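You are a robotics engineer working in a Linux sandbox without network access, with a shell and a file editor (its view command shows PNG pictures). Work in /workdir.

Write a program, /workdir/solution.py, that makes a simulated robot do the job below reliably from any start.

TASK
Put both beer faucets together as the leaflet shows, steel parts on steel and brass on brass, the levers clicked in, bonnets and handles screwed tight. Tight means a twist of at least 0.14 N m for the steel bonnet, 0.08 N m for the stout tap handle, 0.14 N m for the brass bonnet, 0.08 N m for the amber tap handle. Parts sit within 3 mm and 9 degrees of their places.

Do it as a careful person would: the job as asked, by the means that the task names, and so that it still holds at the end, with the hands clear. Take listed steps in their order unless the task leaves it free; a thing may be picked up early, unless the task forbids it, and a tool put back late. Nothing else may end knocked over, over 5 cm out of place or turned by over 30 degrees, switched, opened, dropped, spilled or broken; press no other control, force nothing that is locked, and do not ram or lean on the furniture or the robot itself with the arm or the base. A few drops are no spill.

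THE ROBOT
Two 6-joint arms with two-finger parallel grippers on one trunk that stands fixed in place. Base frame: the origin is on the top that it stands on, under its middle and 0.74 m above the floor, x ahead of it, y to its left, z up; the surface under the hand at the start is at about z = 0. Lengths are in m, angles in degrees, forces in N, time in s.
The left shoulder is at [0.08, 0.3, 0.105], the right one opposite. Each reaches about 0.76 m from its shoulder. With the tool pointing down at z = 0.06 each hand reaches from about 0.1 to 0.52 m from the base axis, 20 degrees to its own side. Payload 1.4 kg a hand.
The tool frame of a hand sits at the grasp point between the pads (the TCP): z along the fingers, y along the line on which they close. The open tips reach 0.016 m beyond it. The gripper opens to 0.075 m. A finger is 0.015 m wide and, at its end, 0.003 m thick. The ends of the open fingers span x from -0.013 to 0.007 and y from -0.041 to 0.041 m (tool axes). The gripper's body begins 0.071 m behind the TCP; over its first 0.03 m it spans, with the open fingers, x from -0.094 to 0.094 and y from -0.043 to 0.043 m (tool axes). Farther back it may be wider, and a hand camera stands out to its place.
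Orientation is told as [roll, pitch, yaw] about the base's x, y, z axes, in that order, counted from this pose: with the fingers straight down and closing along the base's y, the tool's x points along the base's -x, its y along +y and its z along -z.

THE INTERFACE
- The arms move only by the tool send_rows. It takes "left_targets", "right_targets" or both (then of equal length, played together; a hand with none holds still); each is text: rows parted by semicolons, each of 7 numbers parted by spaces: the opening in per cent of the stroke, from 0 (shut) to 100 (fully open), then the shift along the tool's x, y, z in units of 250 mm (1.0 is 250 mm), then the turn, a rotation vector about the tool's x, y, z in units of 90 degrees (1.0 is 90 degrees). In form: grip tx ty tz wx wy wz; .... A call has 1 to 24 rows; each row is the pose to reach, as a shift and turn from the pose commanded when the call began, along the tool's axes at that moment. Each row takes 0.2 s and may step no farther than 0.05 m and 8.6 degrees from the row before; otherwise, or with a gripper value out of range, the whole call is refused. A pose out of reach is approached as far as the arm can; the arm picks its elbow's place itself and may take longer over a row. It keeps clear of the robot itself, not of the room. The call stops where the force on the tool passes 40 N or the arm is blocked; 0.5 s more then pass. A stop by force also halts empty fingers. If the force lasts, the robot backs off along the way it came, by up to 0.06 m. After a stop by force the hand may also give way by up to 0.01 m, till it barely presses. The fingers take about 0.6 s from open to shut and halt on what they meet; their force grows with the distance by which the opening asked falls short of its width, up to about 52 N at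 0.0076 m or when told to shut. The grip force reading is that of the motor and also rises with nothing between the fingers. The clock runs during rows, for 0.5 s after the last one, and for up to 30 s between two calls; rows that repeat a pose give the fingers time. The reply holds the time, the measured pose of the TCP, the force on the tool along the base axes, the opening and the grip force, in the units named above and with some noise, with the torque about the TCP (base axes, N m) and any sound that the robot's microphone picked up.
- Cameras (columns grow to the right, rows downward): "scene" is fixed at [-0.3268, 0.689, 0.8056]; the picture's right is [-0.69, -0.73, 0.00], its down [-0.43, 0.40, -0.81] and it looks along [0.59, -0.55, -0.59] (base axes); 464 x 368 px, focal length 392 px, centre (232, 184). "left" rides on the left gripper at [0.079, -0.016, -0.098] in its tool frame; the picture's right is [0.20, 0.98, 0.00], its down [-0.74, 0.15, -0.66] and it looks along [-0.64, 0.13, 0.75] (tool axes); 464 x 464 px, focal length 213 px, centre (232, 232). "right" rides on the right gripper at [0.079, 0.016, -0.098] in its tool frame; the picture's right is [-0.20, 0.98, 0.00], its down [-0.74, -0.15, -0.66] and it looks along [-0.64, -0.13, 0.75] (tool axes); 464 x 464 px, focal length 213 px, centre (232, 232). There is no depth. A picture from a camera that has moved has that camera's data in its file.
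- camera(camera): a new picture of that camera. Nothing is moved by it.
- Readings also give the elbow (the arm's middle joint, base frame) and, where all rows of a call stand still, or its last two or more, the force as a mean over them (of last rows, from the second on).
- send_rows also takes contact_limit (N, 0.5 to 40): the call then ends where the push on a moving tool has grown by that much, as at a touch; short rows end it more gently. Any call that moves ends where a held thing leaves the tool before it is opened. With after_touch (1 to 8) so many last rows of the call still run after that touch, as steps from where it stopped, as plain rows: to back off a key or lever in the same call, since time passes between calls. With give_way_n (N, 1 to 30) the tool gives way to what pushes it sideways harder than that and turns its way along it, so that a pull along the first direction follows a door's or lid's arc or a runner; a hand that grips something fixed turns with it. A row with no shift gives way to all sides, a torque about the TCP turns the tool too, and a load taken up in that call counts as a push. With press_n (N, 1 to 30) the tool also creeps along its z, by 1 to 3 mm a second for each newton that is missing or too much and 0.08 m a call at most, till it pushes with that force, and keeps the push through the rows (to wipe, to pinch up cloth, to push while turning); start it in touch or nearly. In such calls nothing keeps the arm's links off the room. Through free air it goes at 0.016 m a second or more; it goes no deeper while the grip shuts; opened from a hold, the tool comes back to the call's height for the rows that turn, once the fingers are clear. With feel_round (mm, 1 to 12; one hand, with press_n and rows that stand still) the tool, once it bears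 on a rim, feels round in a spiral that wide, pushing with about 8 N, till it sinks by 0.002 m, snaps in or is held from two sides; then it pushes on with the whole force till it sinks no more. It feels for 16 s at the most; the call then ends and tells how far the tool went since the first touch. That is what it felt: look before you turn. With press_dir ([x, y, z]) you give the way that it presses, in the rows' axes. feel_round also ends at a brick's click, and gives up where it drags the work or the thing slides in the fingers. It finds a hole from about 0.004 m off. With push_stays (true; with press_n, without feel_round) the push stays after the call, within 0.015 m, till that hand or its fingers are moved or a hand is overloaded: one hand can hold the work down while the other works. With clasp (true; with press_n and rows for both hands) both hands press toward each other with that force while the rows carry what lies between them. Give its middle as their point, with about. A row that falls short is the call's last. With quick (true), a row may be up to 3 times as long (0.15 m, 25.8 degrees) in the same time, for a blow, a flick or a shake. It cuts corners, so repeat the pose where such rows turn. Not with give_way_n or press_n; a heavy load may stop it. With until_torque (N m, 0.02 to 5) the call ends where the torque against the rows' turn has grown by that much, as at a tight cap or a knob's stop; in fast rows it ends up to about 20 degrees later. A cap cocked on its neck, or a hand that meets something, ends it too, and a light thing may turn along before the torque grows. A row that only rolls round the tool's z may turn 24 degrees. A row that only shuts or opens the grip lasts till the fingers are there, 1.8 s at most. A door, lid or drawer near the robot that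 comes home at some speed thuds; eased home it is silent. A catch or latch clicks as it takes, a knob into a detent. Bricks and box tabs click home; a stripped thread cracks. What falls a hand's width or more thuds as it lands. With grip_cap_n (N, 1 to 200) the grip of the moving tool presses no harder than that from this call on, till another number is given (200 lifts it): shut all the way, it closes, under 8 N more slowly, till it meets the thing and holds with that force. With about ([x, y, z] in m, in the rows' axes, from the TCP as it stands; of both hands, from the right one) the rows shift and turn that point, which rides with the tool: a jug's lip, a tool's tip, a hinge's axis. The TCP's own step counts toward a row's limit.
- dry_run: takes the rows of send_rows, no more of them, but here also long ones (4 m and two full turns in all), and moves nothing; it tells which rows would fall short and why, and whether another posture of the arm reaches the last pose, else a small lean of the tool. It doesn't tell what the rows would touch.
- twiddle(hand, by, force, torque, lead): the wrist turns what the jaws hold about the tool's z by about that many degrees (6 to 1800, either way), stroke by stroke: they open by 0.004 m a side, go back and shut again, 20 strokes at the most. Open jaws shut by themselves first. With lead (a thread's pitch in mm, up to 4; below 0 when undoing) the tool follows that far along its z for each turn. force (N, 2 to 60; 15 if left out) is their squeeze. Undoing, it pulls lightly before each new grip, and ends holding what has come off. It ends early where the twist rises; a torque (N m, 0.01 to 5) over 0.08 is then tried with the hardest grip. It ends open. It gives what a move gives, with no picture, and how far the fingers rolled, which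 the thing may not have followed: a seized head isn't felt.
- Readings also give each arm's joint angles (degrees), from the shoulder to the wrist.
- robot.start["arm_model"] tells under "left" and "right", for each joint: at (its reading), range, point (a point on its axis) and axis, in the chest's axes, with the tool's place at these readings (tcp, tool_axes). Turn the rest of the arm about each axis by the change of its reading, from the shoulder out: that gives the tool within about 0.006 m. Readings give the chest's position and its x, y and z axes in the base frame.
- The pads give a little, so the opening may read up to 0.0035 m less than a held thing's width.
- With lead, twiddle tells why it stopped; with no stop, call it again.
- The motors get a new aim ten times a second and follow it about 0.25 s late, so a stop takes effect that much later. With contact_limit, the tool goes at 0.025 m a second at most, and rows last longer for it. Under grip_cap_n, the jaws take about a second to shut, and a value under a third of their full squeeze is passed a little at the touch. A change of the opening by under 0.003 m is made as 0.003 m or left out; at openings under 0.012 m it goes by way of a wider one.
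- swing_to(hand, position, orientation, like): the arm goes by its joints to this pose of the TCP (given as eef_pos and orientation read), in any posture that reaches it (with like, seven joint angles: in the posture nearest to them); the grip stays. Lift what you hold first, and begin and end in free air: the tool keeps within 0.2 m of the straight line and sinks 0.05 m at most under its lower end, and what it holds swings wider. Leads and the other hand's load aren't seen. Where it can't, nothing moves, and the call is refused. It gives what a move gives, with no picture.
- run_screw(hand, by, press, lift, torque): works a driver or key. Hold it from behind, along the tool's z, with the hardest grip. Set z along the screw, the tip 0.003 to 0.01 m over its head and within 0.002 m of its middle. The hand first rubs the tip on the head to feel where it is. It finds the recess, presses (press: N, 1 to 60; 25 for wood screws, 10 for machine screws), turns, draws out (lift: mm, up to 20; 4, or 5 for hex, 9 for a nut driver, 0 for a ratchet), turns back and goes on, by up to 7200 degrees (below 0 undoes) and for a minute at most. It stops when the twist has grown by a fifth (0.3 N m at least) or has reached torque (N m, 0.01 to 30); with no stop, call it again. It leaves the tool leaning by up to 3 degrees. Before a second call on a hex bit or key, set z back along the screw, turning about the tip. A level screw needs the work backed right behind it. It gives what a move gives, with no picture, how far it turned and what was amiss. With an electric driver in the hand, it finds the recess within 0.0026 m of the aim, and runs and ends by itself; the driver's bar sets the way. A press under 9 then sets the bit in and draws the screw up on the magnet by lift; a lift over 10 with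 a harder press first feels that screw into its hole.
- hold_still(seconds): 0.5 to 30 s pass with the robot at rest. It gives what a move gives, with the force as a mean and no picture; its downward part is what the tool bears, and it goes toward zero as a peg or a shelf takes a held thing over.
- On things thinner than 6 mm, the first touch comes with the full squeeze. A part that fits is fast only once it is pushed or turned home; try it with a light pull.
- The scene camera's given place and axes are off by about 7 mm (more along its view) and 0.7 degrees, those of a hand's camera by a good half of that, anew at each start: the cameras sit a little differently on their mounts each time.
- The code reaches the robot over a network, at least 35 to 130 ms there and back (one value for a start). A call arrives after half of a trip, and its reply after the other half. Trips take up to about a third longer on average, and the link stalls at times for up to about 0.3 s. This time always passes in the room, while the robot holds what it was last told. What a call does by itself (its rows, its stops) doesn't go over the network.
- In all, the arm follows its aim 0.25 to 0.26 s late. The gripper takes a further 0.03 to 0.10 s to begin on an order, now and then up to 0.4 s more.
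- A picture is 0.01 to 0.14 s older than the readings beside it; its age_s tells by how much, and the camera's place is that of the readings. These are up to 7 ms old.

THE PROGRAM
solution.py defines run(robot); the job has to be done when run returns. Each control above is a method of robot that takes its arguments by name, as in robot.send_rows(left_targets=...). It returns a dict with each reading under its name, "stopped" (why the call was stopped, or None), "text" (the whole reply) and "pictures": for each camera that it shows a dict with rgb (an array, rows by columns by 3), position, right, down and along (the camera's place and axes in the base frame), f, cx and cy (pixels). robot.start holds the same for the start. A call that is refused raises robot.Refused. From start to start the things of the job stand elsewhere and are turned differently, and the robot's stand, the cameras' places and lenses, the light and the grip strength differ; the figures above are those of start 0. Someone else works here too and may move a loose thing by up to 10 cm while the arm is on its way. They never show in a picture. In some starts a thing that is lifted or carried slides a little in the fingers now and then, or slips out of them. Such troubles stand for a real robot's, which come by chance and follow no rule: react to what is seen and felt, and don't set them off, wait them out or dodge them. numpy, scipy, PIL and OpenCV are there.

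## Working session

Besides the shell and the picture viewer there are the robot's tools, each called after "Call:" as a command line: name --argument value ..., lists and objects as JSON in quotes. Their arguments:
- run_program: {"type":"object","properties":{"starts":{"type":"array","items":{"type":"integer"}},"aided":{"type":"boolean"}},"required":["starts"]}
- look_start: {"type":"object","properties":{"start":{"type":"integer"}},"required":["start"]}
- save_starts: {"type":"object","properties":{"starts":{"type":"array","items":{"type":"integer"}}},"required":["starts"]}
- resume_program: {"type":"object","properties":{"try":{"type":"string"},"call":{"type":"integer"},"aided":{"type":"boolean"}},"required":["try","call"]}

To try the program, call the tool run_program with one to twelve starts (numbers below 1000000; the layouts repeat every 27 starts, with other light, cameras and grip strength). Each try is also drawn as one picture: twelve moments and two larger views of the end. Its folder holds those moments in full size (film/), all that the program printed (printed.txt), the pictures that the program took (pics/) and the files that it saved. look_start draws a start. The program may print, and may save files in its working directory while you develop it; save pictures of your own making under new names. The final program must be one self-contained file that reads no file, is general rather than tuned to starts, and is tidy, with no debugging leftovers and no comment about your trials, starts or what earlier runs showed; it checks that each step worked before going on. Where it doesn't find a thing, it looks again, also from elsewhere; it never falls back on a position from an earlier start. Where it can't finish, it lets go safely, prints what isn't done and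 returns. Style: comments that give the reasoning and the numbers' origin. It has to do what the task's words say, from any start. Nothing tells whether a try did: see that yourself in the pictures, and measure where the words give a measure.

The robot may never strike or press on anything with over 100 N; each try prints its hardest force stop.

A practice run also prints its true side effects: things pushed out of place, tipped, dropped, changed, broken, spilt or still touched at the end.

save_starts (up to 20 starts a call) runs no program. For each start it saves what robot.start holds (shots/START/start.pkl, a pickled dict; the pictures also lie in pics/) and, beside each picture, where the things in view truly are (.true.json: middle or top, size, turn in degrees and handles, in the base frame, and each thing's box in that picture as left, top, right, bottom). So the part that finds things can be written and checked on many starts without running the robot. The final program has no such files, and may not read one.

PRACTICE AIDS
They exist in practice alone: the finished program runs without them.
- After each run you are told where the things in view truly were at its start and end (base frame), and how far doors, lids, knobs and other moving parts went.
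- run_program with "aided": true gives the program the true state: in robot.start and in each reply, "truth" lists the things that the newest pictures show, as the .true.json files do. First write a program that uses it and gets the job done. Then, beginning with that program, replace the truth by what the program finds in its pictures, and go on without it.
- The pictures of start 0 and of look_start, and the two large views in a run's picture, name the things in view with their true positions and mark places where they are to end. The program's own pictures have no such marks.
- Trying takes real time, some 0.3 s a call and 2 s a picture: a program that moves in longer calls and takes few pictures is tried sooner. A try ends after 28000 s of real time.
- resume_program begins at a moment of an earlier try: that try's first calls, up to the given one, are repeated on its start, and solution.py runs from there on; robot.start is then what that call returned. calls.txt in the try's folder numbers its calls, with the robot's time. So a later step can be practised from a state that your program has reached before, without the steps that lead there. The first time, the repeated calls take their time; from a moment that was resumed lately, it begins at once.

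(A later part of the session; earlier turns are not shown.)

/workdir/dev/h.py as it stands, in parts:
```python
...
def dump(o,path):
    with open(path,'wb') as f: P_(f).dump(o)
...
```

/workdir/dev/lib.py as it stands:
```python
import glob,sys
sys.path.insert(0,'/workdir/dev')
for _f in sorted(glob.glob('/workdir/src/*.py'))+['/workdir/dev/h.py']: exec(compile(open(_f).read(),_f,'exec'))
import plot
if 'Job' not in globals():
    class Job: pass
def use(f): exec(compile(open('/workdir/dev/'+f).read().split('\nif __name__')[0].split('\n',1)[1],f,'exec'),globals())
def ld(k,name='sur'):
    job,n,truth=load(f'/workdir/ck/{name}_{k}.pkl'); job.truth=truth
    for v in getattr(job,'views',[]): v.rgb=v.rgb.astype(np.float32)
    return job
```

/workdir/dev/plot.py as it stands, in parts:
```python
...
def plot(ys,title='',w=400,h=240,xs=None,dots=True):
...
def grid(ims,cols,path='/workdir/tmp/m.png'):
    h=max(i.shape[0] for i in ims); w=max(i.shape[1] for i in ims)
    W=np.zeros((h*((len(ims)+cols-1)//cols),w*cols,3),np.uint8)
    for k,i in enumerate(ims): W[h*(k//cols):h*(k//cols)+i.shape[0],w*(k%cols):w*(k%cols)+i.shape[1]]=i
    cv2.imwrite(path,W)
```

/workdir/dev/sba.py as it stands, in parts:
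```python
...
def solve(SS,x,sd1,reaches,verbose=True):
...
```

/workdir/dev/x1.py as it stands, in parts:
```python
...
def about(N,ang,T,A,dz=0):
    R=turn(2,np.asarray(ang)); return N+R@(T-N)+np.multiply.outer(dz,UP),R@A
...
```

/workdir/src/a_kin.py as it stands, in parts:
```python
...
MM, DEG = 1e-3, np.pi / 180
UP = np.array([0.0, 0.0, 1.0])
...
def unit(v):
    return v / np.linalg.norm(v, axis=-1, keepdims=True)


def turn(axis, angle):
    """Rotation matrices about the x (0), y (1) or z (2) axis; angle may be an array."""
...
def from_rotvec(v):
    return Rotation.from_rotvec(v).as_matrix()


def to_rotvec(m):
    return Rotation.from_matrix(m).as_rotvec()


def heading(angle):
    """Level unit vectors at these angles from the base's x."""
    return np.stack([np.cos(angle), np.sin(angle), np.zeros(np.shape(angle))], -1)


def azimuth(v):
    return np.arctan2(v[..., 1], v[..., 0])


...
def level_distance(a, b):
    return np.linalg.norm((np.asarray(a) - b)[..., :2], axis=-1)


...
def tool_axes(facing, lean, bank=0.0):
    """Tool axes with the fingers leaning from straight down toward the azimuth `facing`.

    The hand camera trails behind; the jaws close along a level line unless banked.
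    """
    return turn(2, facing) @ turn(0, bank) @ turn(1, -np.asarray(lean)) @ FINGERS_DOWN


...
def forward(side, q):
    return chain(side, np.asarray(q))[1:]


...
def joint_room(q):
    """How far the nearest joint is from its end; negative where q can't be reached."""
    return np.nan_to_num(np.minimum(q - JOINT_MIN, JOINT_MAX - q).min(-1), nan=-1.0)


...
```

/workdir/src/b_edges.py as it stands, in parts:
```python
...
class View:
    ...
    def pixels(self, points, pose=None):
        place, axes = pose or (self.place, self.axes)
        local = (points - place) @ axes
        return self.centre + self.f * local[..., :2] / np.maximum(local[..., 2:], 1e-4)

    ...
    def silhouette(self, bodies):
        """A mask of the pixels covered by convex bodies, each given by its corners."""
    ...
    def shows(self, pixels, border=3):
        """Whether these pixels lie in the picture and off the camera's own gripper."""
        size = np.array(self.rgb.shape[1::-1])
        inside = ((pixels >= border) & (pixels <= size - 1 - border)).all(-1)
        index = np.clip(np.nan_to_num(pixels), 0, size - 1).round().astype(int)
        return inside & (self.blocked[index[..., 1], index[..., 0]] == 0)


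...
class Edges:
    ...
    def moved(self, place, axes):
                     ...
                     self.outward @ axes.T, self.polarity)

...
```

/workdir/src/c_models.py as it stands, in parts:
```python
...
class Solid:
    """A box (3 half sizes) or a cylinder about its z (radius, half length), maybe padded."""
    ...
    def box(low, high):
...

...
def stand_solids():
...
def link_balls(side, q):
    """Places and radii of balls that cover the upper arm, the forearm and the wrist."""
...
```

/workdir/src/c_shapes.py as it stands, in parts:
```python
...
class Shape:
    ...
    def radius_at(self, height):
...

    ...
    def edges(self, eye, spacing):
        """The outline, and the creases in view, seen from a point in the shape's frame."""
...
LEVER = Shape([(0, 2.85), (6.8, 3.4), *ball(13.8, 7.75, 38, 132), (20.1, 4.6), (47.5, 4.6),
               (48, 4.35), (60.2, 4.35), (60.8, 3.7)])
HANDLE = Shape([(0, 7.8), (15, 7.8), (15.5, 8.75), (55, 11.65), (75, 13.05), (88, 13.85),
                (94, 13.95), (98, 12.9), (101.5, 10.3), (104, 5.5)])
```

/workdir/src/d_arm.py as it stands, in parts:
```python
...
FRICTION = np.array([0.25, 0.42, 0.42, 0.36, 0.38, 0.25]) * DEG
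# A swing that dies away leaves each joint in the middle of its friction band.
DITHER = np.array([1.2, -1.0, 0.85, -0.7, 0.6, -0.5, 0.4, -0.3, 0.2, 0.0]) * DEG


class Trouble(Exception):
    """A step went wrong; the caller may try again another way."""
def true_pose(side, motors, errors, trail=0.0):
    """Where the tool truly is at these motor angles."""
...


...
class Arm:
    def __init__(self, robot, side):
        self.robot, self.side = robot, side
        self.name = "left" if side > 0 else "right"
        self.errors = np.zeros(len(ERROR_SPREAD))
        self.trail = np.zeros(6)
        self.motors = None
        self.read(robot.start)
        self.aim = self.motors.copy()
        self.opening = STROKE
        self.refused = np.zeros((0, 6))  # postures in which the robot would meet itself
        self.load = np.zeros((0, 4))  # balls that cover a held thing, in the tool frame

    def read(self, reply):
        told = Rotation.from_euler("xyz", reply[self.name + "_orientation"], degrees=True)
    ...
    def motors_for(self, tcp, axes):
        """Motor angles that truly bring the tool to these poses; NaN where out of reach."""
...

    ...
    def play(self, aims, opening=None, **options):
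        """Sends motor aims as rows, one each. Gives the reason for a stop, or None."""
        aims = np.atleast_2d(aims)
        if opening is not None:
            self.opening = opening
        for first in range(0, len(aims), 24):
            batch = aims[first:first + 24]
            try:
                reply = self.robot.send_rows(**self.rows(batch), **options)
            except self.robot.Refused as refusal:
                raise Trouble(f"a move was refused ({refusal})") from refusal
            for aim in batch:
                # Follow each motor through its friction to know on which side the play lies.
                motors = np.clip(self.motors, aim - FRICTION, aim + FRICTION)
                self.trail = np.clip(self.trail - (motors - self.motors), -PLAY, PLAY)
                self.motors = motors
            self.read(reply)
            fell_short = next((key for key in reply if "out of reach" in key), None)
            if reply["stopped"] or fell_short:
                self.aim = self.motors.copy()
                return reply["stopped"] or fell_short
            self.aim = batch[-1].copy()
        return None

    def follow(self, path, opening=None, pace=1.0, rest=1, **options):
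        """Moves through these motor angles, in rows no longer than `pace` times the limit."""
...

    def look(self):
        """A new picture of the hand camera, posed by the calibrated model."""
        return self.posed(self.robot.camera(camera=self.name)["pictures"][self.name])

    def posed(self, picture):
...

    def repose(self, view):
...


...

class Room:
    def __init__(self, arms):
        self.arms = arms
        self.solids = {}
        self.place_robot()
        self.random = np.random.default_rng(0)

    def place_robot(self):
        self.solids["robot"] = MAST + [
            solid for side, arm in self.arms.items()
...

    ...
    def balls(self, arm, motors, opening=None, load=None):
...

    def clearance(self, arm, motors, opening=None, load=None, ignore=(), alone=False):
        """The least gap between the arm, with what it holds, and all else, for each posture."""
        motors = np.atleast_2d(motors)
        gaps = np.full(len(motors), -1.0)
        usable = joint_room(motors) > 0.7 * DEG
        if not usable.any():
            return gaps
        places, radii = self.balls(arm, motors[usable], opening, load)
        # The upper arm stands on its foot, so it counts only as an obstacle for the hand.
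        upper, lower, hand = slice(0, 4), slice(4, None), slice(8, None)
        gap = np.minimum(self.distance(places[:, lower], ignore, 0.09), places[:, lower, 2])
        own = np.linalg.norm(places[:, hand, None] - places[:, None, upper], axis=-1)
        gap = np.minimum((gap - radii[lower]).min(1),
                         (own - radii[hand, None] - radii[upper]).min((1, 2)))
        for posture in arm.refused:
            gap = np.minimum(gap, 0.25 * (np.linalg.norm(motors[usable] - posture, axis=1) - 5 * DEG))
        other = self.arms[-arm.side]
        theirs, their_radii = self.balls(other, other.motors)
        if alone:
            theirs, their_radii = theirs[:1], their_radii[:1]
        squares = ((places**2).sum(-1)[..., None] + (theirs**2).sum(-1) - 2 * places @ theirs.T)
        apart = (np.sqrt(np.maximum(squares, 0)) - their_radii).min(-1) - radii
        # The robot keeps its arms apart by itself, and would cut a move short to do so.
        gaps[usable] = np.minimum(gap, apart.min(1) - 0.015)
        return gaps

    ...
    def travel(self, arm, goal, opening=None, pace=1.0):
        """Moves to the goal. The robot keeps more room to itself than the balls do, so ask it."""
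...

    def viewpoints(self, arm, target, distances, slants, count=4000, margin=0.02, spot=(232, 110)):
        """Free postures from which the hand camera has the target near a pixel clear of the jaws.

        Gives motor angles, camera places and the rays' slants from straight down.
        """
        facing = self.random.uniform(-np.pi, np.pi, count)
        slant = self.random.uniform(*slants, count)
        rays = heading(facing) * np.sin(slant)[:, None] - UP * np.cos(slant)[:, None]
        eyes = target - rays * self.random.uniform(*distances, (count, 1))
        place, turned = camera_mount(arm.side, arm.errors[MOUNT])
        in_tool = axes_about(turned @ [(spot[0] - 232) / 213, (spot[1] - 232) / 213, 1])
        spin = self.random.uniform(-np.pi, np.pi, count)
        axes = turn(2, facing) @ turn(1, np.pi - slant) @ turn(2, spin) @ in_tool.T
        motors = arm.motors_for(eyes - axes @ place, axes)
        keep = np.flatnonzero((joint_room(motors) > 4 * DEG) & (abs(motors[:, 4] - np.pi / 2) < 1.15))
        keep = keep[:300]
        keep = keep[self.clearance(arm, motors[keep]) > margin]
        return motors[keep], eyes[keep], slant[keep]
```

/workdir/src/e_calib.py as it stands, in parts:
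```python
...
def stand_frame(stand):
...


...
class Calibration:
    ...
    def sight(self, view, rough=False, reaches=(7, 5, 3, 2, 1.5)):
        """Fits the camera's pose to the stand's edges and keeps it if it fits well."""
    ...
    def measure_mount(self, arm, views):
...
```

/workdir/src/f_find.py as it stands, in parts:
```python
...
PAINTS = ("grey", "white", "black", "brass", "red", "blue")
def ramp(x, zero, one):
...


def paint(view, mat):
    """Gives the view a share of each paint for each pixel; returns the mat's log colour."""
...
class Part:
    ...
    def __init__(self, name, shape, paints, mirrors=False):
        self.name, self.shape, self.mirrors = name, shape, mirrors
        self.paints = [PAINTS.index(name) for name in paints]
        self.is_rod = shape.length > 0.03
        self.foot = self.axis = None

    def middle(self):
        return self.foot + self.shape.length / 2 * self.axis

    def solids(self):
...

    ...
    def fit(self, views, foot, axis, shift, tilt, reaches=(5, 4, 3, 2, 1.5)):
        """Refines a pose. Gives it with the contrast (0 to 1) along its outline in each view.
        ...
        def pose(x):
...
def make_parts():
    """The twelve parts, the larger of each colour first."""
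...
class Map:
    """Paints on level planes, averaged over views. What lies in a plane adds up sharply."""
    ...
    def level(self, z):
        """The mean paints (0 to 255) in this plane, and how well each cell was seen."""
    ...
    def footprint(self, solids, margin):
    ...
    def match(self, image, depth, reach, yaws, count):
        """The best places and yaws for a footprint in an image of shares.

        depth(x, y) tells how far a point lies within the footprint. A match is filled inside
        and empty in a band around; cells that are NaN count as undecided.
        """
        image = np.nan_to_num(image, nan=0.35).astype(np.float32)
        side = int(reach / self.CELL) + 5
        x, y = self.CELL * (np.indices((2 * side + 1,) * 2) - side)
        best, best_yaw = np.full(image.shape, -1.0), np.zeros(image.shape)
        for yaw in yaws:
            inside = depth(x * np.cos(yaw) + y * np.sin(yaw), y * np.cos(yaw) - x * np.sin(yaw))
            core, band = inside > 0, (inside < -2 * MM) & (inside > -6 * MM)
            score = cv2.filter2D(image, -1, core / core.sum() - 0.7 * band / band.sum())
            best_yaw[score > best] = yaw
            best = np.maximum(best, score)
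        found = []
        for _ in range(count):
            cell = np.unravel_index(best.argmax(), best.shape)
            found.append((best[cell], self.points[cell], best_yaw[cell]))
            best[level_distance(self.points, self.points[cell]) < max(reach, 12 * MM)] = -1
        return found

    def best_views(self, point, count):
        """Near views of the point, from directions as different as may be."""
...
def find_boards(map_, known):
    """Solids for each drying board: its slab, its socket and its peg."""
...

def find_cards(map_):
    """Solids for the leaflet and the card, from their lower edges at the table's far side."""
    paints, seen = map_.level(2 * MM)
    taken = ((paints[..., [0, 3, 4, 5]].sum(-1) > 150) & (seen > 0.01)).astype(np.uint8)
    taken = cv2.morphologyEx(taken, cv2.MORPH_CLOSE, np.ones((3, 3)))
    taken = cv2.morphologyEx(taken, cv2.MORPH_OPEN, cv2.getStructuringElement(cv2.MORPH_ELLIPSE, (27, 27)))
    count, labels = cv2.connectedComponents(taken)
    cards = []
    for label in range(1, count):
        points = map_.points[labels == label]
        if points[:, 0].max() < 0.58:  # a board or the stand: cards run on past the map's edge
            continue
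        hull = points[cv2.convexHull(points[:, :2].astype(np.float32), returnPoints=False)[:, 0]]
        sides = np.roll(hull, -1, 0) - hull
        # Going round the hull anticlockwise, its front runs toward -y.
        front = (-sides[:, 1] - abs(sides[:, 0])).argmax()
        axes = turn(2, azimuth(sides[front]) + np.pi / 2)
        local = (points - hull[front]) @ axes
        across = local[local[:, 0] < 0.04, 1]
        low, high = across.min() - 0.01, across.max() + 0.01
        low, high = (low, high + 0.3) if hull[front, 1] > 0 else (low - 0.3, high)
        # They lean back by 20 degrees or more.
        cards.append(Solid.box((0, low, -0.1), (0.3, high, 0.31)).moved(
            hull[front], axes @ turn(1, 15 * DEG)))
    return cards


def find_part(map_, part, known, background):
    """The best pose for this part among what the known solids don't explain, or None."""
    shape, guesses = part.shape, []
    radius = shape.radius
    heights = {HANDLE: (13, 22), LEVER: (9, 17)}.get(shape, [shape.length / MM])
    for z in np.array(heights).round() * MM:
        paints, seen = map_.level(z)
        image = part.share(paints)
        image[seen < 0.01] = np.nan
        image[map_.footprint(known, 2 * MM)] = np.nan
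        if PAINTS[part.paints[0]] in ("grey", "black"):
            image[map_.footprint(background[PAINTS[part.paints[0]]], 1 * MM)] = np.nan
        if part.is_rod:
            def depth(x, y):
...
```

View /workdir/tmp/m1.png

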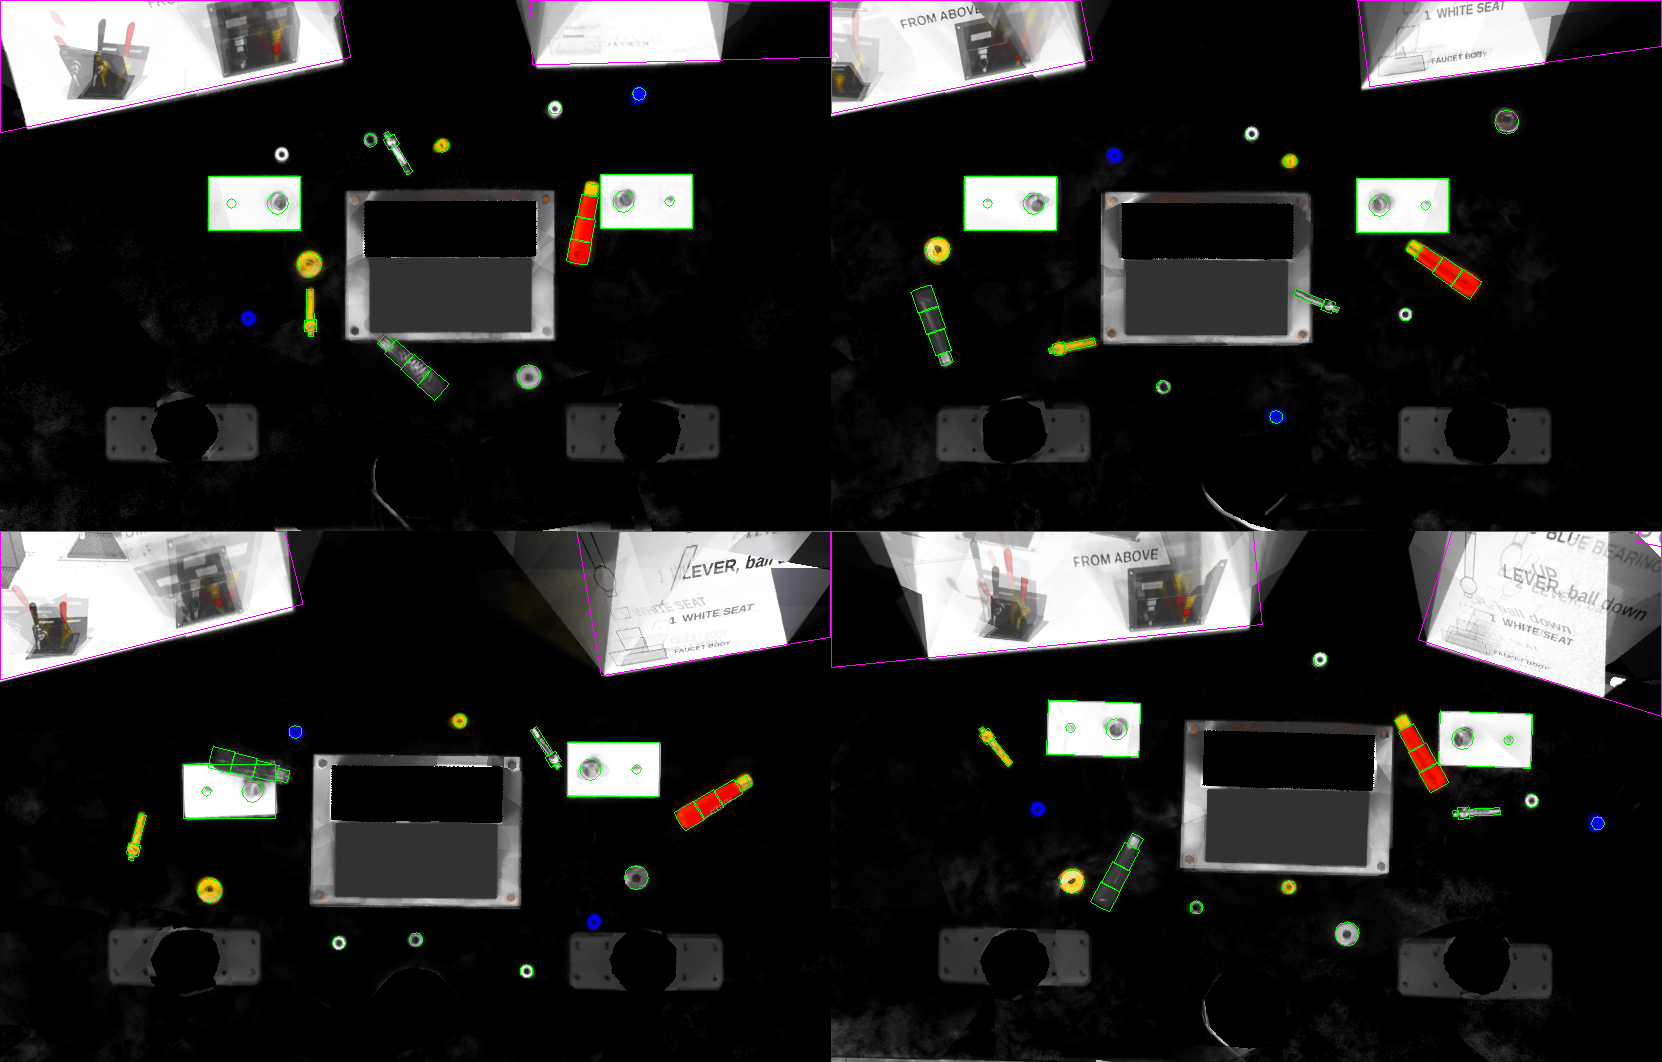

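```bash
cd /workdir && cp -r src tmp/src_ctx3 && python3 - <<'EOF'
s=open('src/d_arm.py').read()

s=s.replace('''# A swing that dies away leaves each joint in the middle of its friction band.
DITHER = np.array([1.2, -1.0, 0.85, -0.7, 0.6, -0.5, 0.4, -0.3, 0.2, 0.0]) * DEG
''','''# A swing that dies away leaves each joint in the middle of its friction band.
DITHER = np.outer([1, -1, 0.9, -0.8, 0.7, -0.6, 0.4, 0], [0.7, 1, -1, 1, -1, 0.7]) * 0.55 * DEG
STIFFNESS = np.array([80.0, 80.0, 80.0, 10.0, 10.0, 10.0])  # N m per radian behind the aim
NO_LOAD = np.zeros((0, 4))
''')
s=s.replace('''        self.refused = np.zeros((0, 6))  # postures in which the robot would meet itself
        self.load = np.zeros((0, 4))  # balls that cover a held thing, in the tool frame
''','''        self.refused = np.zeros((0, 6))  # postures in which the robot would meet itself
        self.load = NO_LOAD  # balls that cover a held thing, in the tool frame
        self.heard = []
''')
s=s.replace('''            self.read(reply)
            fell_short''','''            self.read(reply)
            self.heard.append(str(reply.get("heard", "")))
            fell_short''')
s=s.replace('''    def look(self):
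        """A new picture''','''    def pushing(self, motors, push):
        """Aims that make the fingertips press down with this force at these motor angles."""
        tcps, axes = forward(self.side, motors[..., None, :] + 1e-6 * np.eye(7, 6, -1))
        heights = tcps[..., 2] + 0.015 * axes[..., 2, 2]
        return motors - push * (heights[..., 1:] - heights[..., :1]) / 1e-6 / STIFFNESS

    def trace(self, tcps, axes, push=0.0, opening=None):
        """Moves through close poses, each motor's aim leading by as much as friction holds it."""
        path = self.motors_for(tcps, axes)
        if joint_room(path).min() < 0:
            raise Trouble("a pose is out of reach")
        lead = FRICTION * np.clip(np.diff(np.r_[[self.motors], path], axis=0) / (0.04 * DEG), -1, 1)
        stop = self.play(self.pushing(path, push) + lead, opening)
        if stop:
            raise Trouble(f"the {self.name} hand was stopped: {stop}")

    def glide(self, tcp, axes, step=4 * MM):
        """Moves along a straight line, by `step` (and 0.6 degrees for each mm of it) a row."""
        start, start_axes = true_pose(self.side, self.motors, self.errors)
        spin = to_rotvec(axes @ start_axes.T)
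        count = int(max(np.linalg.norm(tcp - start), np.linalg.norm(spin) / DEG / 0.6 * MM) / step) + 1
        share = np.arange(1, count + 1)[:, None] / count
        self.trace(start + share * (tcp - start), from_rotvec(share * spin) @ start_axes)

    def shift(self, way):
        tcp, axes = self.pose()
        self.glide(tcp + way, axes)

    def settle(self, tcp, axes, point, tolerance):
        """Shakes the joints loose till a point of the tool frame is where this pose puts it."""
        goal, bias = self.motors_for(tcp, axes), np.zeros(6)
        for attempt in range(6):
            now, now_axes = self.pose()
            if np.linalg.norm((now - tcp + (now_axes - axes) @ point) * [1, 1, 0.5]) < tolerance:
                break
            if attempt:
                bias -= 0.5 * (self.motors - goal)
            self.play(goal + bias + DITHER * (-1)**attempt)

    def relax(self):
        """Takes the push off whatever the hand touches, so that it won't jump when let go."""
        self.play([self.motors] * 2)

    def open(self, opening):
        self.play([self.aim] * 2, opening)

    def shut(self, force):
        self.play([self.aim] * 2, 0.0, grip_cap_n=force)

    def look(self):
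        """A new picture''')
s=s.replace('''    def clearance(self, arm, motors, opening=None, load=None, ignore=(), alone=False):
        """The least gap between the arm, with what it holds, and all else, for each posture."""''','''    def clearance(self, arm, motors, opening=None, load=None, ignore=(), working=False):
        """The least gap between the arm, with what it holds, and all else, for each posture.

        On its way the arm keeps above whatever may lie about. While `working` its fingertips
        may reach the table, and the other arm is taken to be out of the way.
        """''')
s=s.replace('''        gap = np.minimum(self.distance(places[:, lower], ignore, 0.09), places[:, lower, 2])
''','''        floor = np.where(radii < 5 * MM, -5 * MM, 0) if working else np.full(len(radii), LITTER)
        gap = np.minimum(self.distance(places[:, lower], ignore, 0.09),
                         places[:, lower, 2] - floor[lower])
''')
s=s.replace("        if alone:\n","        if working:\n")
s=s.replace('''class Room:
    def __init__''','''LITTER = 30 * MM  # nothing loose is higher than a lying handle (28 mm)


class Room:
    def __init__''')
s=s.replace('''        keep = keep[self.clearance(arm, motors[keep]) > margin]
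        return motors[keep], eyes[keep], slant[keep]
''','''        keep = keep[self.clearance(arm, motors[keep]) > margin]
        return motors[keep], eyes[keep]

    def in_sight(self, arm, motors, eyes, target, ignore=()):
        """Whether neither a solid nor the arm itself stands between each eye and the target."""
        rays = eyes[:, None] + np.linspace(0.1, 0.93, 16)[:, None] * (target - eyes)[:, None]
        places, radii = link_balls(arm.side, motors)
        own = np.linalg.norm(rays[:, :, None] - places[:, None, :8], axis=-1) - radii[:8]
        return (self.distance(rays, ignore).min(1) > 2 * MM) & (own.min((1, 2)) > 0)

    def visit(self, arm, postures, merit):
        """Goes to the best of these postures that can be reached; tells whether there was one."""
        for k in np.argsort(-merit)[:4]:
            try:
                self.travel(arm, postures[k])
                return True
            except Trouble:
                continue
        return False

    def park(self, arm):
        """Takes the hand to its own side, above the boards and short of the cards."""
        goal = arm.motors_for(np.array([0.28, 0.36 * arm.side, 0.2]),
                              tool_axes(10 * DEG * arm.side, 30 * DEG))
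        if abs(arm.motors - goal).max() > 3 * DEG:
            self.travel(arm, goal)
''')
s=s.replace("        Gives motor angles, camera places and the rays' slants from straight down.\n","        `slants` bound the ray's angle from straight down. Gives motor angles and camera places.\n")
open('src/d_arm.py','w').write(s)

s=open('src/f_find.py').read()
a=s.index('def find_cards'); 
s=s[:a]+'''def find_cards(map_):
    """The footprints of the leaflet and the card, which stand at the table's far side."""
    paints, seen = map_.level(2 * MM)
    taken = ((paints[..., [0, 3, 4, 5]].sum(-1) > 150) & (seen > 0.01)).astype(np.uint8)
    taken = cv2.morphologyEx(taken, cv2.MORPH_CLOSE, np.ones((3, 3)))
    taken = cv2.morphologyEx(taken, cv2.MORPH_OPEN,
                             cv2.getStructuringElement(cv2.MORPH_ELLIPSE, (27, 27)))
    count, labels = cv2.connectedComponents(taken)
    cards = []
    for label in range(1, count):
        points = map_.points[labels == label]
        if points[:, 0].max() < 0.58:  # a board or the stand: cards run on past the map's edge
            continue
        hull = points[cv2.convexHull(points[:, :2].astype(np.float32), returnPoints=False)[:, 0]]
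        sides = np.roll(hull, -1, 0) - hull
        # Going round the hull anticlockwise, its front runs toward -y.
        front = (-sides[:, 1] - abs(sides[:, 0])).argmax()
        axes = turn(2, azimuth(sides[front]) + np.pi / 2)
        local = (points - hull[front]) @ axes
        across = local[local[:, 0] < 0.04, 1]
        low, high = across.min() - 0.01, across.max() + 0.01
        low, high = (low, high + 0.3) if hull[front, 1] > 0 else (low - 0.3, high)
        cards.append(Solid.box((0, low, 0), (0.3, high, 2 * MM)).moved(hull[front], axes))
    return cards


def card_solid(footprint):
    """The room that a card takes: 0.3 m high, and leaning back by more than 15 degrees."""
    depth, width, _ = footprint.half
    return Solid.box((0, -width, -0.1), (0.3, width, 0.31)).moved(
        footprint.middle - depth * footprint.axes[:, 0], footprint.axes @ turn(1, 15 * DEG))


def find_part(map_, part, known, background):
    """The best pose for this part outside the known solids, led by its contrast.

    `background` names, by paint, the solids that have that paint themselves.
    """
    shape, guesses = part.shape, []
    heights = {HANDLE: (13, 22), LEVER: (9, 17)}.get(shape, [shape.length / MM])
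    for z in np.array(heights).round() * MM:
        paints, seen = map_.level(z)
        image = part.share(paints)
        image[seen < 0.01] = np.nan
        image[map_.footprint(known + background.get(PAINTS[part.paints[0]], []), 1.5 * MM)] = np.nan
        if part.is_rod:
            def depth(x, y):
                return np.minimum(shape.radius_at(x + shape.length / 2) - abs(y) - 0.8 * MM,
                                  shape.length / 2 - abs(x))
            found = map_.match(image, depth, shape.length / 2, np.arange(0, 360, 6) * DEG, 3)
            guesses += [(score, middle + (z - 2 * MM) * UP - shape.length / 2 * axis, axis)
                        for score, middle, yaw in found for axis in (heading(yaw), -heading(yaw))]
        else:
            def depth(x, y):
                off = np.hypot(x, y)
                return np.where(off < 5 * MM, -1 * MM, shape.radius - off)
            found = map_.match(image, depth, shape.radius, [0], 5)
            guesses += [(score, middle, UP) for score, middle, _ in found]
    best = (0.0, None, None)
    enough = max(0.12, 0.4 * max(guess[0] for guess in guesses))
    for score, foot, axis in guesses:
        views = map_.best_views(foot + shape.length / 2 * axis, 6)
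        if score > enough and views:
            spread = ([4 * MM] * 3, 6 * DEG) if part.is_rod else ([2 * MM, 2 * MM, 0.5 * MM], 0)
            foot, axis, contrasts = part.fit(views, foot, axis, *spread, reaches=(4, 3, 3, 2, 1.5))
            middle = foot + shape.length / 2 * axis
            if all(solid.distance(middle) > 0 for solid in known):
                best = max(best, (np.median(np.nan_to_num(contrasts)), foot, axis),
                           key=lambda pose: pose[0])
    return best
'''
s=s.replace('''        image = np.nan_to_num(image, nan=0.35).astype(np.float32)
''','''        undecided = np.isnan(image).astype(np.float32)
        image = np.nan_to_num(image, nan=0.35).astype(np.float32)
''')
s=s.replace('''            score = cv2.filter2D(image, -1, core / core.sum() - 0.7 * band / band.sum())
''','''            score = cv2.filter2D(image, -1, core / core.sum() - 0.7 * band / band.sum())
            score[cv2.filter2D(undecided, -1, core / core.sum()) > 0.7] = 0
''')
s=s.replace('''        self.foot = self.axis = None

    def middle''','''        self.foot = self.axis = None
        self.faucet = None  # once it is on one

    def middle''')
open('src/f_find.py','w').write(s)
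EOF
cat > src/g_scene.py <<'EOF'


# ======================================================================================
# The scene: looking at the table, and keeping track of what lies where
# ======================================================================================

BALL = unit(np.array([way for way in np.ndindex(3, 3, 3) if way != (1, 1, 1)]) - 1.0)
# Everything within the arms' working reach, up to the cards.
TABLE_SPOTS = np.stack(np.meshgrid(np.arange(-0.01, 0.535, 0.015), np.arange(-0.465, 0.47, 0.015),
                                   [0.005]), -1).reshape(-1, 3)
TABLE_EDGE = Solid.box((-0.2, -0.7, 0), (-0.035, 0.7, 0.03))
FOUND = 0.27  # contrast along an outline: parts show 0.35 to 0.9, chance fits stay under 0.2


class Scene:
    def __init__(self, robot):
        self.robot = robot
        self.arms = {side: Arm(robot, side) for side in (1, -1)}
        self.room = Room(self.arms)
        self.calibration = Calibration(self.arms)
        self.parts = make_parts()
        self.mats = {1: None, -1: None}
        self.cards, self.boards = [], []
        # Until they are seen, the stand and the cards get all the room that they might take.
        self.room.solids["stand"] = [Solid.box((0.13, -0.21, 0), (0.42, 0.21, 0.135))]
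        self.room.solids["cards"] = [Solid.box((0.45, -0.7, 0), (0.8, 0.7, 0.3))]

    def put(self, part, foot, axis=UP):
        """Records where a part is; a foot of None says that this isn't known."""
        part.foot, part.axis = foot, axis
        self.room.solids[part.name] = [] if foot is None else part.solids()

    def loose_parts(self):
        return [part for part in self.parts if part.faucet is None and part.foot is not None]

    def snapshot(self, arm):
        view = arm.look()
        view.postures = {side: (other.motors.copy(), other.width) for side, other in self.arms.items()}
        return view

    def prepare(self, view):
        """Masks what hides the table in a view, and sorts its colours."""
        self.arms[view.side].repose(view)
        fixed = self.room.solids["robot"] + self.room.solids["stand"]
        bodies = [hull for solid in fixed for hull in [solid.hull(1.5 * MM)]
                  if hull[:, 2].max() > LITTER]
        for side, (motors, width) in view.postures.items():
            places, radii = self.room.balls(self.arms[side], motors, width, NO_LOAD)
            keep = np.arange(len(radii)) < 8 if side == view.side else radii > 3 * MM
            bodies += list(places[keep, None] + 1.1 * radii[keep, None, None] * BALL)
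        view.blocked |= view.silhouette(bodies)
        self.mats[view.side] = paint(view, self.mats[view.side])
        return view

    def look(self, arm):
        return self.prepare(self.snapshot(arm))

    def calibrate(self):
        """Has each hand camera view the stand from a dozen unlike postures. Gives the views."""
        room, calibration, views = self.room, self.calibration, []
        for arm in self.arms.values():
            calibration.measure_mount(arm, [arm.posed(self.robot.start["pictures"][arm.name])])
            arm.follow([arm.motors_for(np.array([0.33, 0.3 * arm.side, 0.15]), tool_axes(0, 10 * DEG))])
        for arm in self.arms.values():
            own, good = [], 0
            for _ in range(24):
                if good == 0:
                    postures, eyes = room.viewpoints(arm, np.array([0.3, 0, 0.1]), (0.28, 0.33),
                                                     (25 * DEG, 55 * DEG), margin=0.03)
                    merit = -abs(postures - arm.motors).max(1) - 5 * (eyes[:, 2] < 0.28)
                else:
                    middle = stand_frame(calibration.stand)[0] + 0.07 * UP
                    postures, eyes = room.viewpoints(arm, middle, (0.17, 0.30), (10 * DEG, 60 * DEG))
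                    merit = -0.25 * abs(postures - arm.motors).max(1)
                if own:
                    # The first steps are small, so that the model so far still finds the edges.
                    used = np.array([view.motors for view in own])
                    novelty = np.linalg.norm(postures[:, None] - used, axis=-1).min(1)
                    merit += np.minimum(novelty, 0.5 if good < 3 else np.inf) * (1 if good else 3)
                if not room.visit(arm, postures, merit):
                    continue
                own.append(self.snapshot(arm))
                reaches = (10, 7, 5, 3, 2, 1.5) if good < 4 else (4, 3, 2, 1.5)
                if calibration.sight(own[-1], good == 0, reaches):
                    good += 1
                    if good in (3, 12):
                        calibration.measure_mount(arm, own)
                    calibration.solve()
                    room.solids["stand"] = [solid.moved(*stand_frame(calibration.stand))
                                            for solid in stand_solids()]
                if good == 12:
                    break
            if good < 7:
                raise Trouble(f"the {arm.name} camera can't make out the faucet stand")
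            views += own
            room.place_robot()
            room.park(arm)
        return [self.prepare(view) for view in views]

    def survey(self, spots, views=()):
        """Adds views till each spot was seen from two sides, as far as the arms can manage."""
        room, views = self.room, list(views)
        others = [name for name in room.solids if name not in ("robot", "stand")]
        spots = spots[room.distance(spots, others) > 12 * MM]
        tries = np.zeros(len(spots))

        def ways_from(view):
            way = view.place - spots
            distance = np.linalg.norm(way, axis=1)
            good = (view.shows(view.pixels(spots), 8) & (distance < 0.36)
                    & (way[:, 2] > 0.55 * distance) & (way @ view.axes[:, 2] < -0.02))
            return np.where(good[:, None], unit(way), np.nan)

        ways = [np.full(spots.shape, np.nan)] + [ways_from(view) for view in views]
        for arm in self.arms.values():
            for _ in range(25):
                count = np.isfinite(ways).all(-1).sum(0)
                mean = np.nansum(ways, 0) / np.maximum(count, 1)[:, None]
                spread = np.sqrt(np.nansum((ways - mean)**2, (0, 2)))
                need = 0.5 * (count == 0) + 0.5 * ramp(spread, 0.35, 0)
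                need *= (need > 0.15) & (tries < 2) & (spots[:, 1] * arm.side > -0.03)
                if not need.any():
                    break
                needy = np.flatnonzero(need)
                nearness = np.exp(-(level_distance(spots[needy, None], spots[needy]) / 0.09)**2)
                k = needy[(nearness @ need[needy]).argmax()]
                tries[level_distance(spots, spots[k]) < 0.025] += 1
                room.park(self.arms[-arm.side])
                if self.view_from_afar(arm, spots[k], [way[k] for way in ways], others):
                    views.append(self.look(arm))
                    ways.append(ways_from(views[-1]))
        return views

    def view_from_afar(self, arm, spot, earlier_ways, ignore):
        postures, eyes = self.room.viewpoints(arm, spot, (0.2, 0.3), (0, 45 * DEG), 8000)
        clear = self.room.in_sight(arm, postures, eyes, spot, ignore)
        postures, ways = postures[clear], unit(eyes[clear] - spot)
        novelty = np.linalg.norm(ways[:, None] - np.nan_to_num(earlier_ways, nan=9), axis=-1).min(1)
        return self.room.visit(arm, postures, np.minimum(novelty, 0.6) - 0.3 * np.arccos(ways[:, 2])
                               - 0.1 * abs(postures - arm.motors).max(1))

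    def take_stock(self, views):
        """Finds the cards, the boards and all parts that aren't on a faucet."""
        map_ = Map(views)
        self.cards = find_cards(map_) or self.cards
        if self.cards:
            self.room.solids["cards"] = [card_solid(card) for card in self.cards]
        self.boards = sum(find_boards(map_, self.fixtures() + self.cards), [])
        self.room.solids["boards"] = self.boards
        for part in self.loose_parts():
            self.put(part, None)
        self.find_missing(map_)

    def fixtures(self):
        return self.room.solids["stand"] + [solid for solid in self.room.solids["robot"]
                                            if solid.hull()[:, 2].min() < 0.01]

    def find_missing(self, map_):
        background = {"black": self.fixtures(), "grey": self.fixtures() + self.boards}
        for part in self.parts:
            if part.foot is None and part.faucet is None:
                known = self.cards + [TABLE_EDGE] + [solid for other in self.loose_parts()
                                                     for solid in other.solids()]
                contrast, foot, axis = find_part(map_, part, known, background)
                if contrast > FOUND:
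                    self.put(part, foot, axis)

    def search(self, part, around):
        """Looks for a part that isn't where it was: near there first, then everywhere."""
        self.put(part, None)
        if around is not None:
            # It may have been moved by 0.1 m, and is up to 0.1 m long.
            spots = TABLE_SPOTS[level_distance(TABLE_SPOTS, around) < 0.15]
            self.find_missing(Map(self.survey(spots)))
        if part.foot is None:
            self.take_stock(self.survey(TABLE_SPOTS))
        if part.foot is None:
            raise Trouble(f"the {part.name} is nowhere to be seen")

    def close_views(self, arm, part):
        """Two near pictures of a part from directions well apart."""
        middle, views = part.middle(), []
        nearest = 0.09 + part.is_rod * part.shape.length / 3
        for extra in (0.05, 0.05, 0.15, 0.15):
            postures, eyes = self.room.viewpoints(arm, middle, (nearest, nearest + extra),
                                                  (15 * DEG, 50 * DEG), 20000, 12 * MM)
            clear = self.room.in_sight(arm, postures, eyes, middle + 4 * MM * UP, [part.name])
            postures, eyes = postures[clear], eyes[clear]
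            merit = -np.linalg.norm(eyes - middle, axis=1) - 0.02 * abs(postures - arm.motors).max(1)
            for view in views:
                merit += 0.1 * np.linalg.norm(unit(eyes - middle) - unit(view.place - middle), axis=1)
            if self.room.visit(arm, postures, merit):
                views.append(self.look(arm))
            if len(views) == 2:
                break
        return views

    def refit(self, part, views, reaches=(12, 8, 5, 3, 2, 1.5), sink=1.5 * MM):
        """Refines a part's pose; tells whether the last view, and most others, still show it."""
        spread = ([5 * MM] * 3, 5 * DEG) if part.is_rod else ([5 * MM, 5 * MM, sink], 0)
        foot, axis, contrasts = part.fit(views, part.foot, part.axis, *spread, reaches)
        seen = contrasts[np.isfinite(contrasts)]
        if not len(seen) or min(seen[-1], np.median(seen)) < 0.75 * FOUND:
            return False
        self.put(part, foot, axis)
        return True
EOF
sed -i 's/spot=(232, 110)/spot=(232, 125)/' src/d_arm.py
cat > dev/an7.py <<'EOF'
exec(open('/workdir/dev/lib.py').read())
TN={'amber handle':'amber tap handle','stout handle':'stout tap handle','first cup':'bearing cup','second cup':'bearing cup','first seat':'lever seat','second seat':'lever seat'}
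def prep(k):
    job=ld(k); sc=Scene.__new__(Scene); sc.arms,sc.room,sc.calibration=job.arms,job.room,job.cal; sc.parts=make_parts(); sc.mats={1:None,-1:None}; sc.cards=[]; sc.boards=[]
    sc.room.place_robot(); sc.room.solids.pop('low'); sc.truth=job.truth
    for a in sc.arms.values(): a.heard=[]
    for v in job.views: v.postures=v.others; sc.prepare(v)
    return sc,job.views
if __name__=='__main__':
    ims=[]
    for k in sys.argv[1:]:
        sc,views=prep(k); t0=time.time(); Q={}; fp=find_part
        def find_part(m,p,*a):
            global M; M=m; r=fp(m,p,*a); Q[p.name]=r[0]; return r
        sc.take_stock(views); find_part=fp; E=[]; m=M; parts=sc.parts; dump((sc,0,sc.truth),f'/workdir/ck/sc_{k}.pkl') if not setattr(sc.calibration,'sightings',[]) else 0
        for p in parts:
            T=sc.truth.get(TN.get(p.name,p.name),[])
            if p.foot is None or not T: E.append(None); continue
            t=min(T,key=lambda t:np.linalg.norm(p.middle()-t['centre'])); E.append((p.middle()-t['centre'],t))
        C=np.array([e[1]['centre'] for e in E if e]); D=np.array([e[0] for e in E if e]); rig=lambda x,c:x[:3]+np.cross(x[3:],c-[0.27,0,0])
        X=least_squares(lambda x:(rig(x,C)-D).ravel()/MM,np.zeros(6),loss='soft_l1').x; print('==',k,len(sc.cards),len(sc.boards),'%.0fs'%(time.time()-t0),'q',np.array(list(Q.values())))
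        for p,e in zip(parts,E):
            if e is None: print('  ',p.name,'MISSING',p.foot); continue
            d=(e[0]-rig(X,np.array(e[1]['centre'])))/MM; tl=np.arccos(p.axis[2])/DEG-e[1]['tilt']
            if np.abs(d).max()>2.2 or abs(tl)>3: print('  %-13s'%p.name,d.round(1),'tilt %.1f'%tl,(p.middle()/MM).round())
        P=m.level(0.009)[0]; im=np.clip(P[...,0:1]*[.5,.5,.5]+P[...,1:2]*.5-P[...,2:3]*.3+P[...,3:4]*[0,.8,1]+P[...,4:5]*[0,0,1]+P[...,5:6]*[1,0,0],0,255).astype(np.uint8)
        for S,col in[(sc.cards,(255,0,255)),(sc.boards,(0,255,0))]+[(p.solids(),(0,255,0)) for p in parts if p.foot is not None]:
            for s in S: cv2.drawContours(im,cv2.findContours(m.footprint([s],1.5*MM).astype(np.uint8),0,1)[0],-1,col,1)
        ims.append(im[::-1,::-1])
    plot.grid(ims,2,'/workdir/tmp/m%s.png'%sys.argv[1])
EOF
(python3 dev/an7.py 0 1 2 3 5 6 > tmp/o1.txt 2>&1 &  python3 dev/an7.py 8 9 10 11 12 13 > tmp/o2.txt 2>&1; wait); cat tmp/o1.txt tmp/o2.txt
```

```text
== 0 2 6 44s q [0.71 0.3  0.58 0.59 0.64 0.65 0.64 0.66 0.62 0.61 0.55 0.87]
  stout handle  [-78.7  36.   13.7] tilt 0.1 [ 93. 238.  26.]
== 1 2 6 44s q [0.74 0.42 0.56 0.76 0.55 0.69 0.52 0.73 0.8  0.65 0.57 0.87]
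== 2 2 6 46s q [0.74 0.5  0.54 0.76 0.64 0.69 0.57 0.86 0.5  0.62 0.46 0.82]
== 3 2 6 42s q [0.67 0.47 0.66 0.75 0.52 0.62 0.17 0.87 0.83 0.6  0.56 0.82]
   second cup MISSING None
== 5 2 6 44s q [0.76 0.5  0.5  0.67 0.62 0.63 0.62 0.82 0.76 0.53 0.51 0.86]
== 6 3 6 46s q [0.9  0.57 0.49 0.84 0.53 0.71 0.58 0.7  0.79 0.58 0.5  0.88]
== 8 2 6 42s q [0.73 0.51 0.57 0.78 0.58 0.59 0.58 0.79 0.46 0.57 0.55 0.81]
== 9 2 6 42s q [0.77 0.56 0.56 0.75 0.63 0.64 0.61 0.81 0.79 0.61 0.38 0.86]
  stout handle  [-0.8 -1.4  2.5] tilt -1.0 [202. 206.  14.]
== 10 2 6 45s q [0.81 0.45 0.6  0.79 0.45 0.64 0.49 0.7  0.77 0.51 0.36 0.88]
  stout handle  [-188.4   68.   -20.1] tilt 1.9 [ 25. 347.   2.]
== 11 2 6 43s q [0.9  0.54 0.66 0.81 0.55 0.62 0.59 0.78 0.78 0.51 0.43 0.8 ]
  steel collar  [-0.8 -2.3  2.3] tilt 0.0 [192. 220.   9.]
== 12 2 6 42s q [0.71 0.41 0.58 0.48 0.5  0.66 0.62 0.87 0.77 0.57 0.53 0.88]
== 13 2 6 45s q [0.83 0.41 0.53 0.7  0.51 0.65 0.59 0.82 0.74 0.59 0.53 0.69]
```

```bash
cd /workdir && cat > dev/an9.py <<'EOF'
exec(open('/workdir/dev/lib.py').read()); use('an7.py')
ims=[]
for k in sys.argv[1:]:
    sc,views=prep(k); m=Map(views); c=np.array(sc.truth['stout tap handle'][0]['centre'])
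    for v in m.best_views(c,3):
        p=v.pixels(c); M=np.array([[2.5,0,2.5*(60-p[0])],[0,2.5,2.5*(60-p[1])]]); w=lambda im:cv2.warpAffine(im,M,(300,300),flags=cv2.INTER_CUBIC).clip(0,255).astype(np.uint8)
        ims+=[w(v.rgb[...,::-1]),w(np.ascontiguousarray(v.paints[...,[0,1,2]]))]
plot.grid(ims,6)
EOF
python3 dev/an9.py 0 10 12 13
```

```text
(no output)
```

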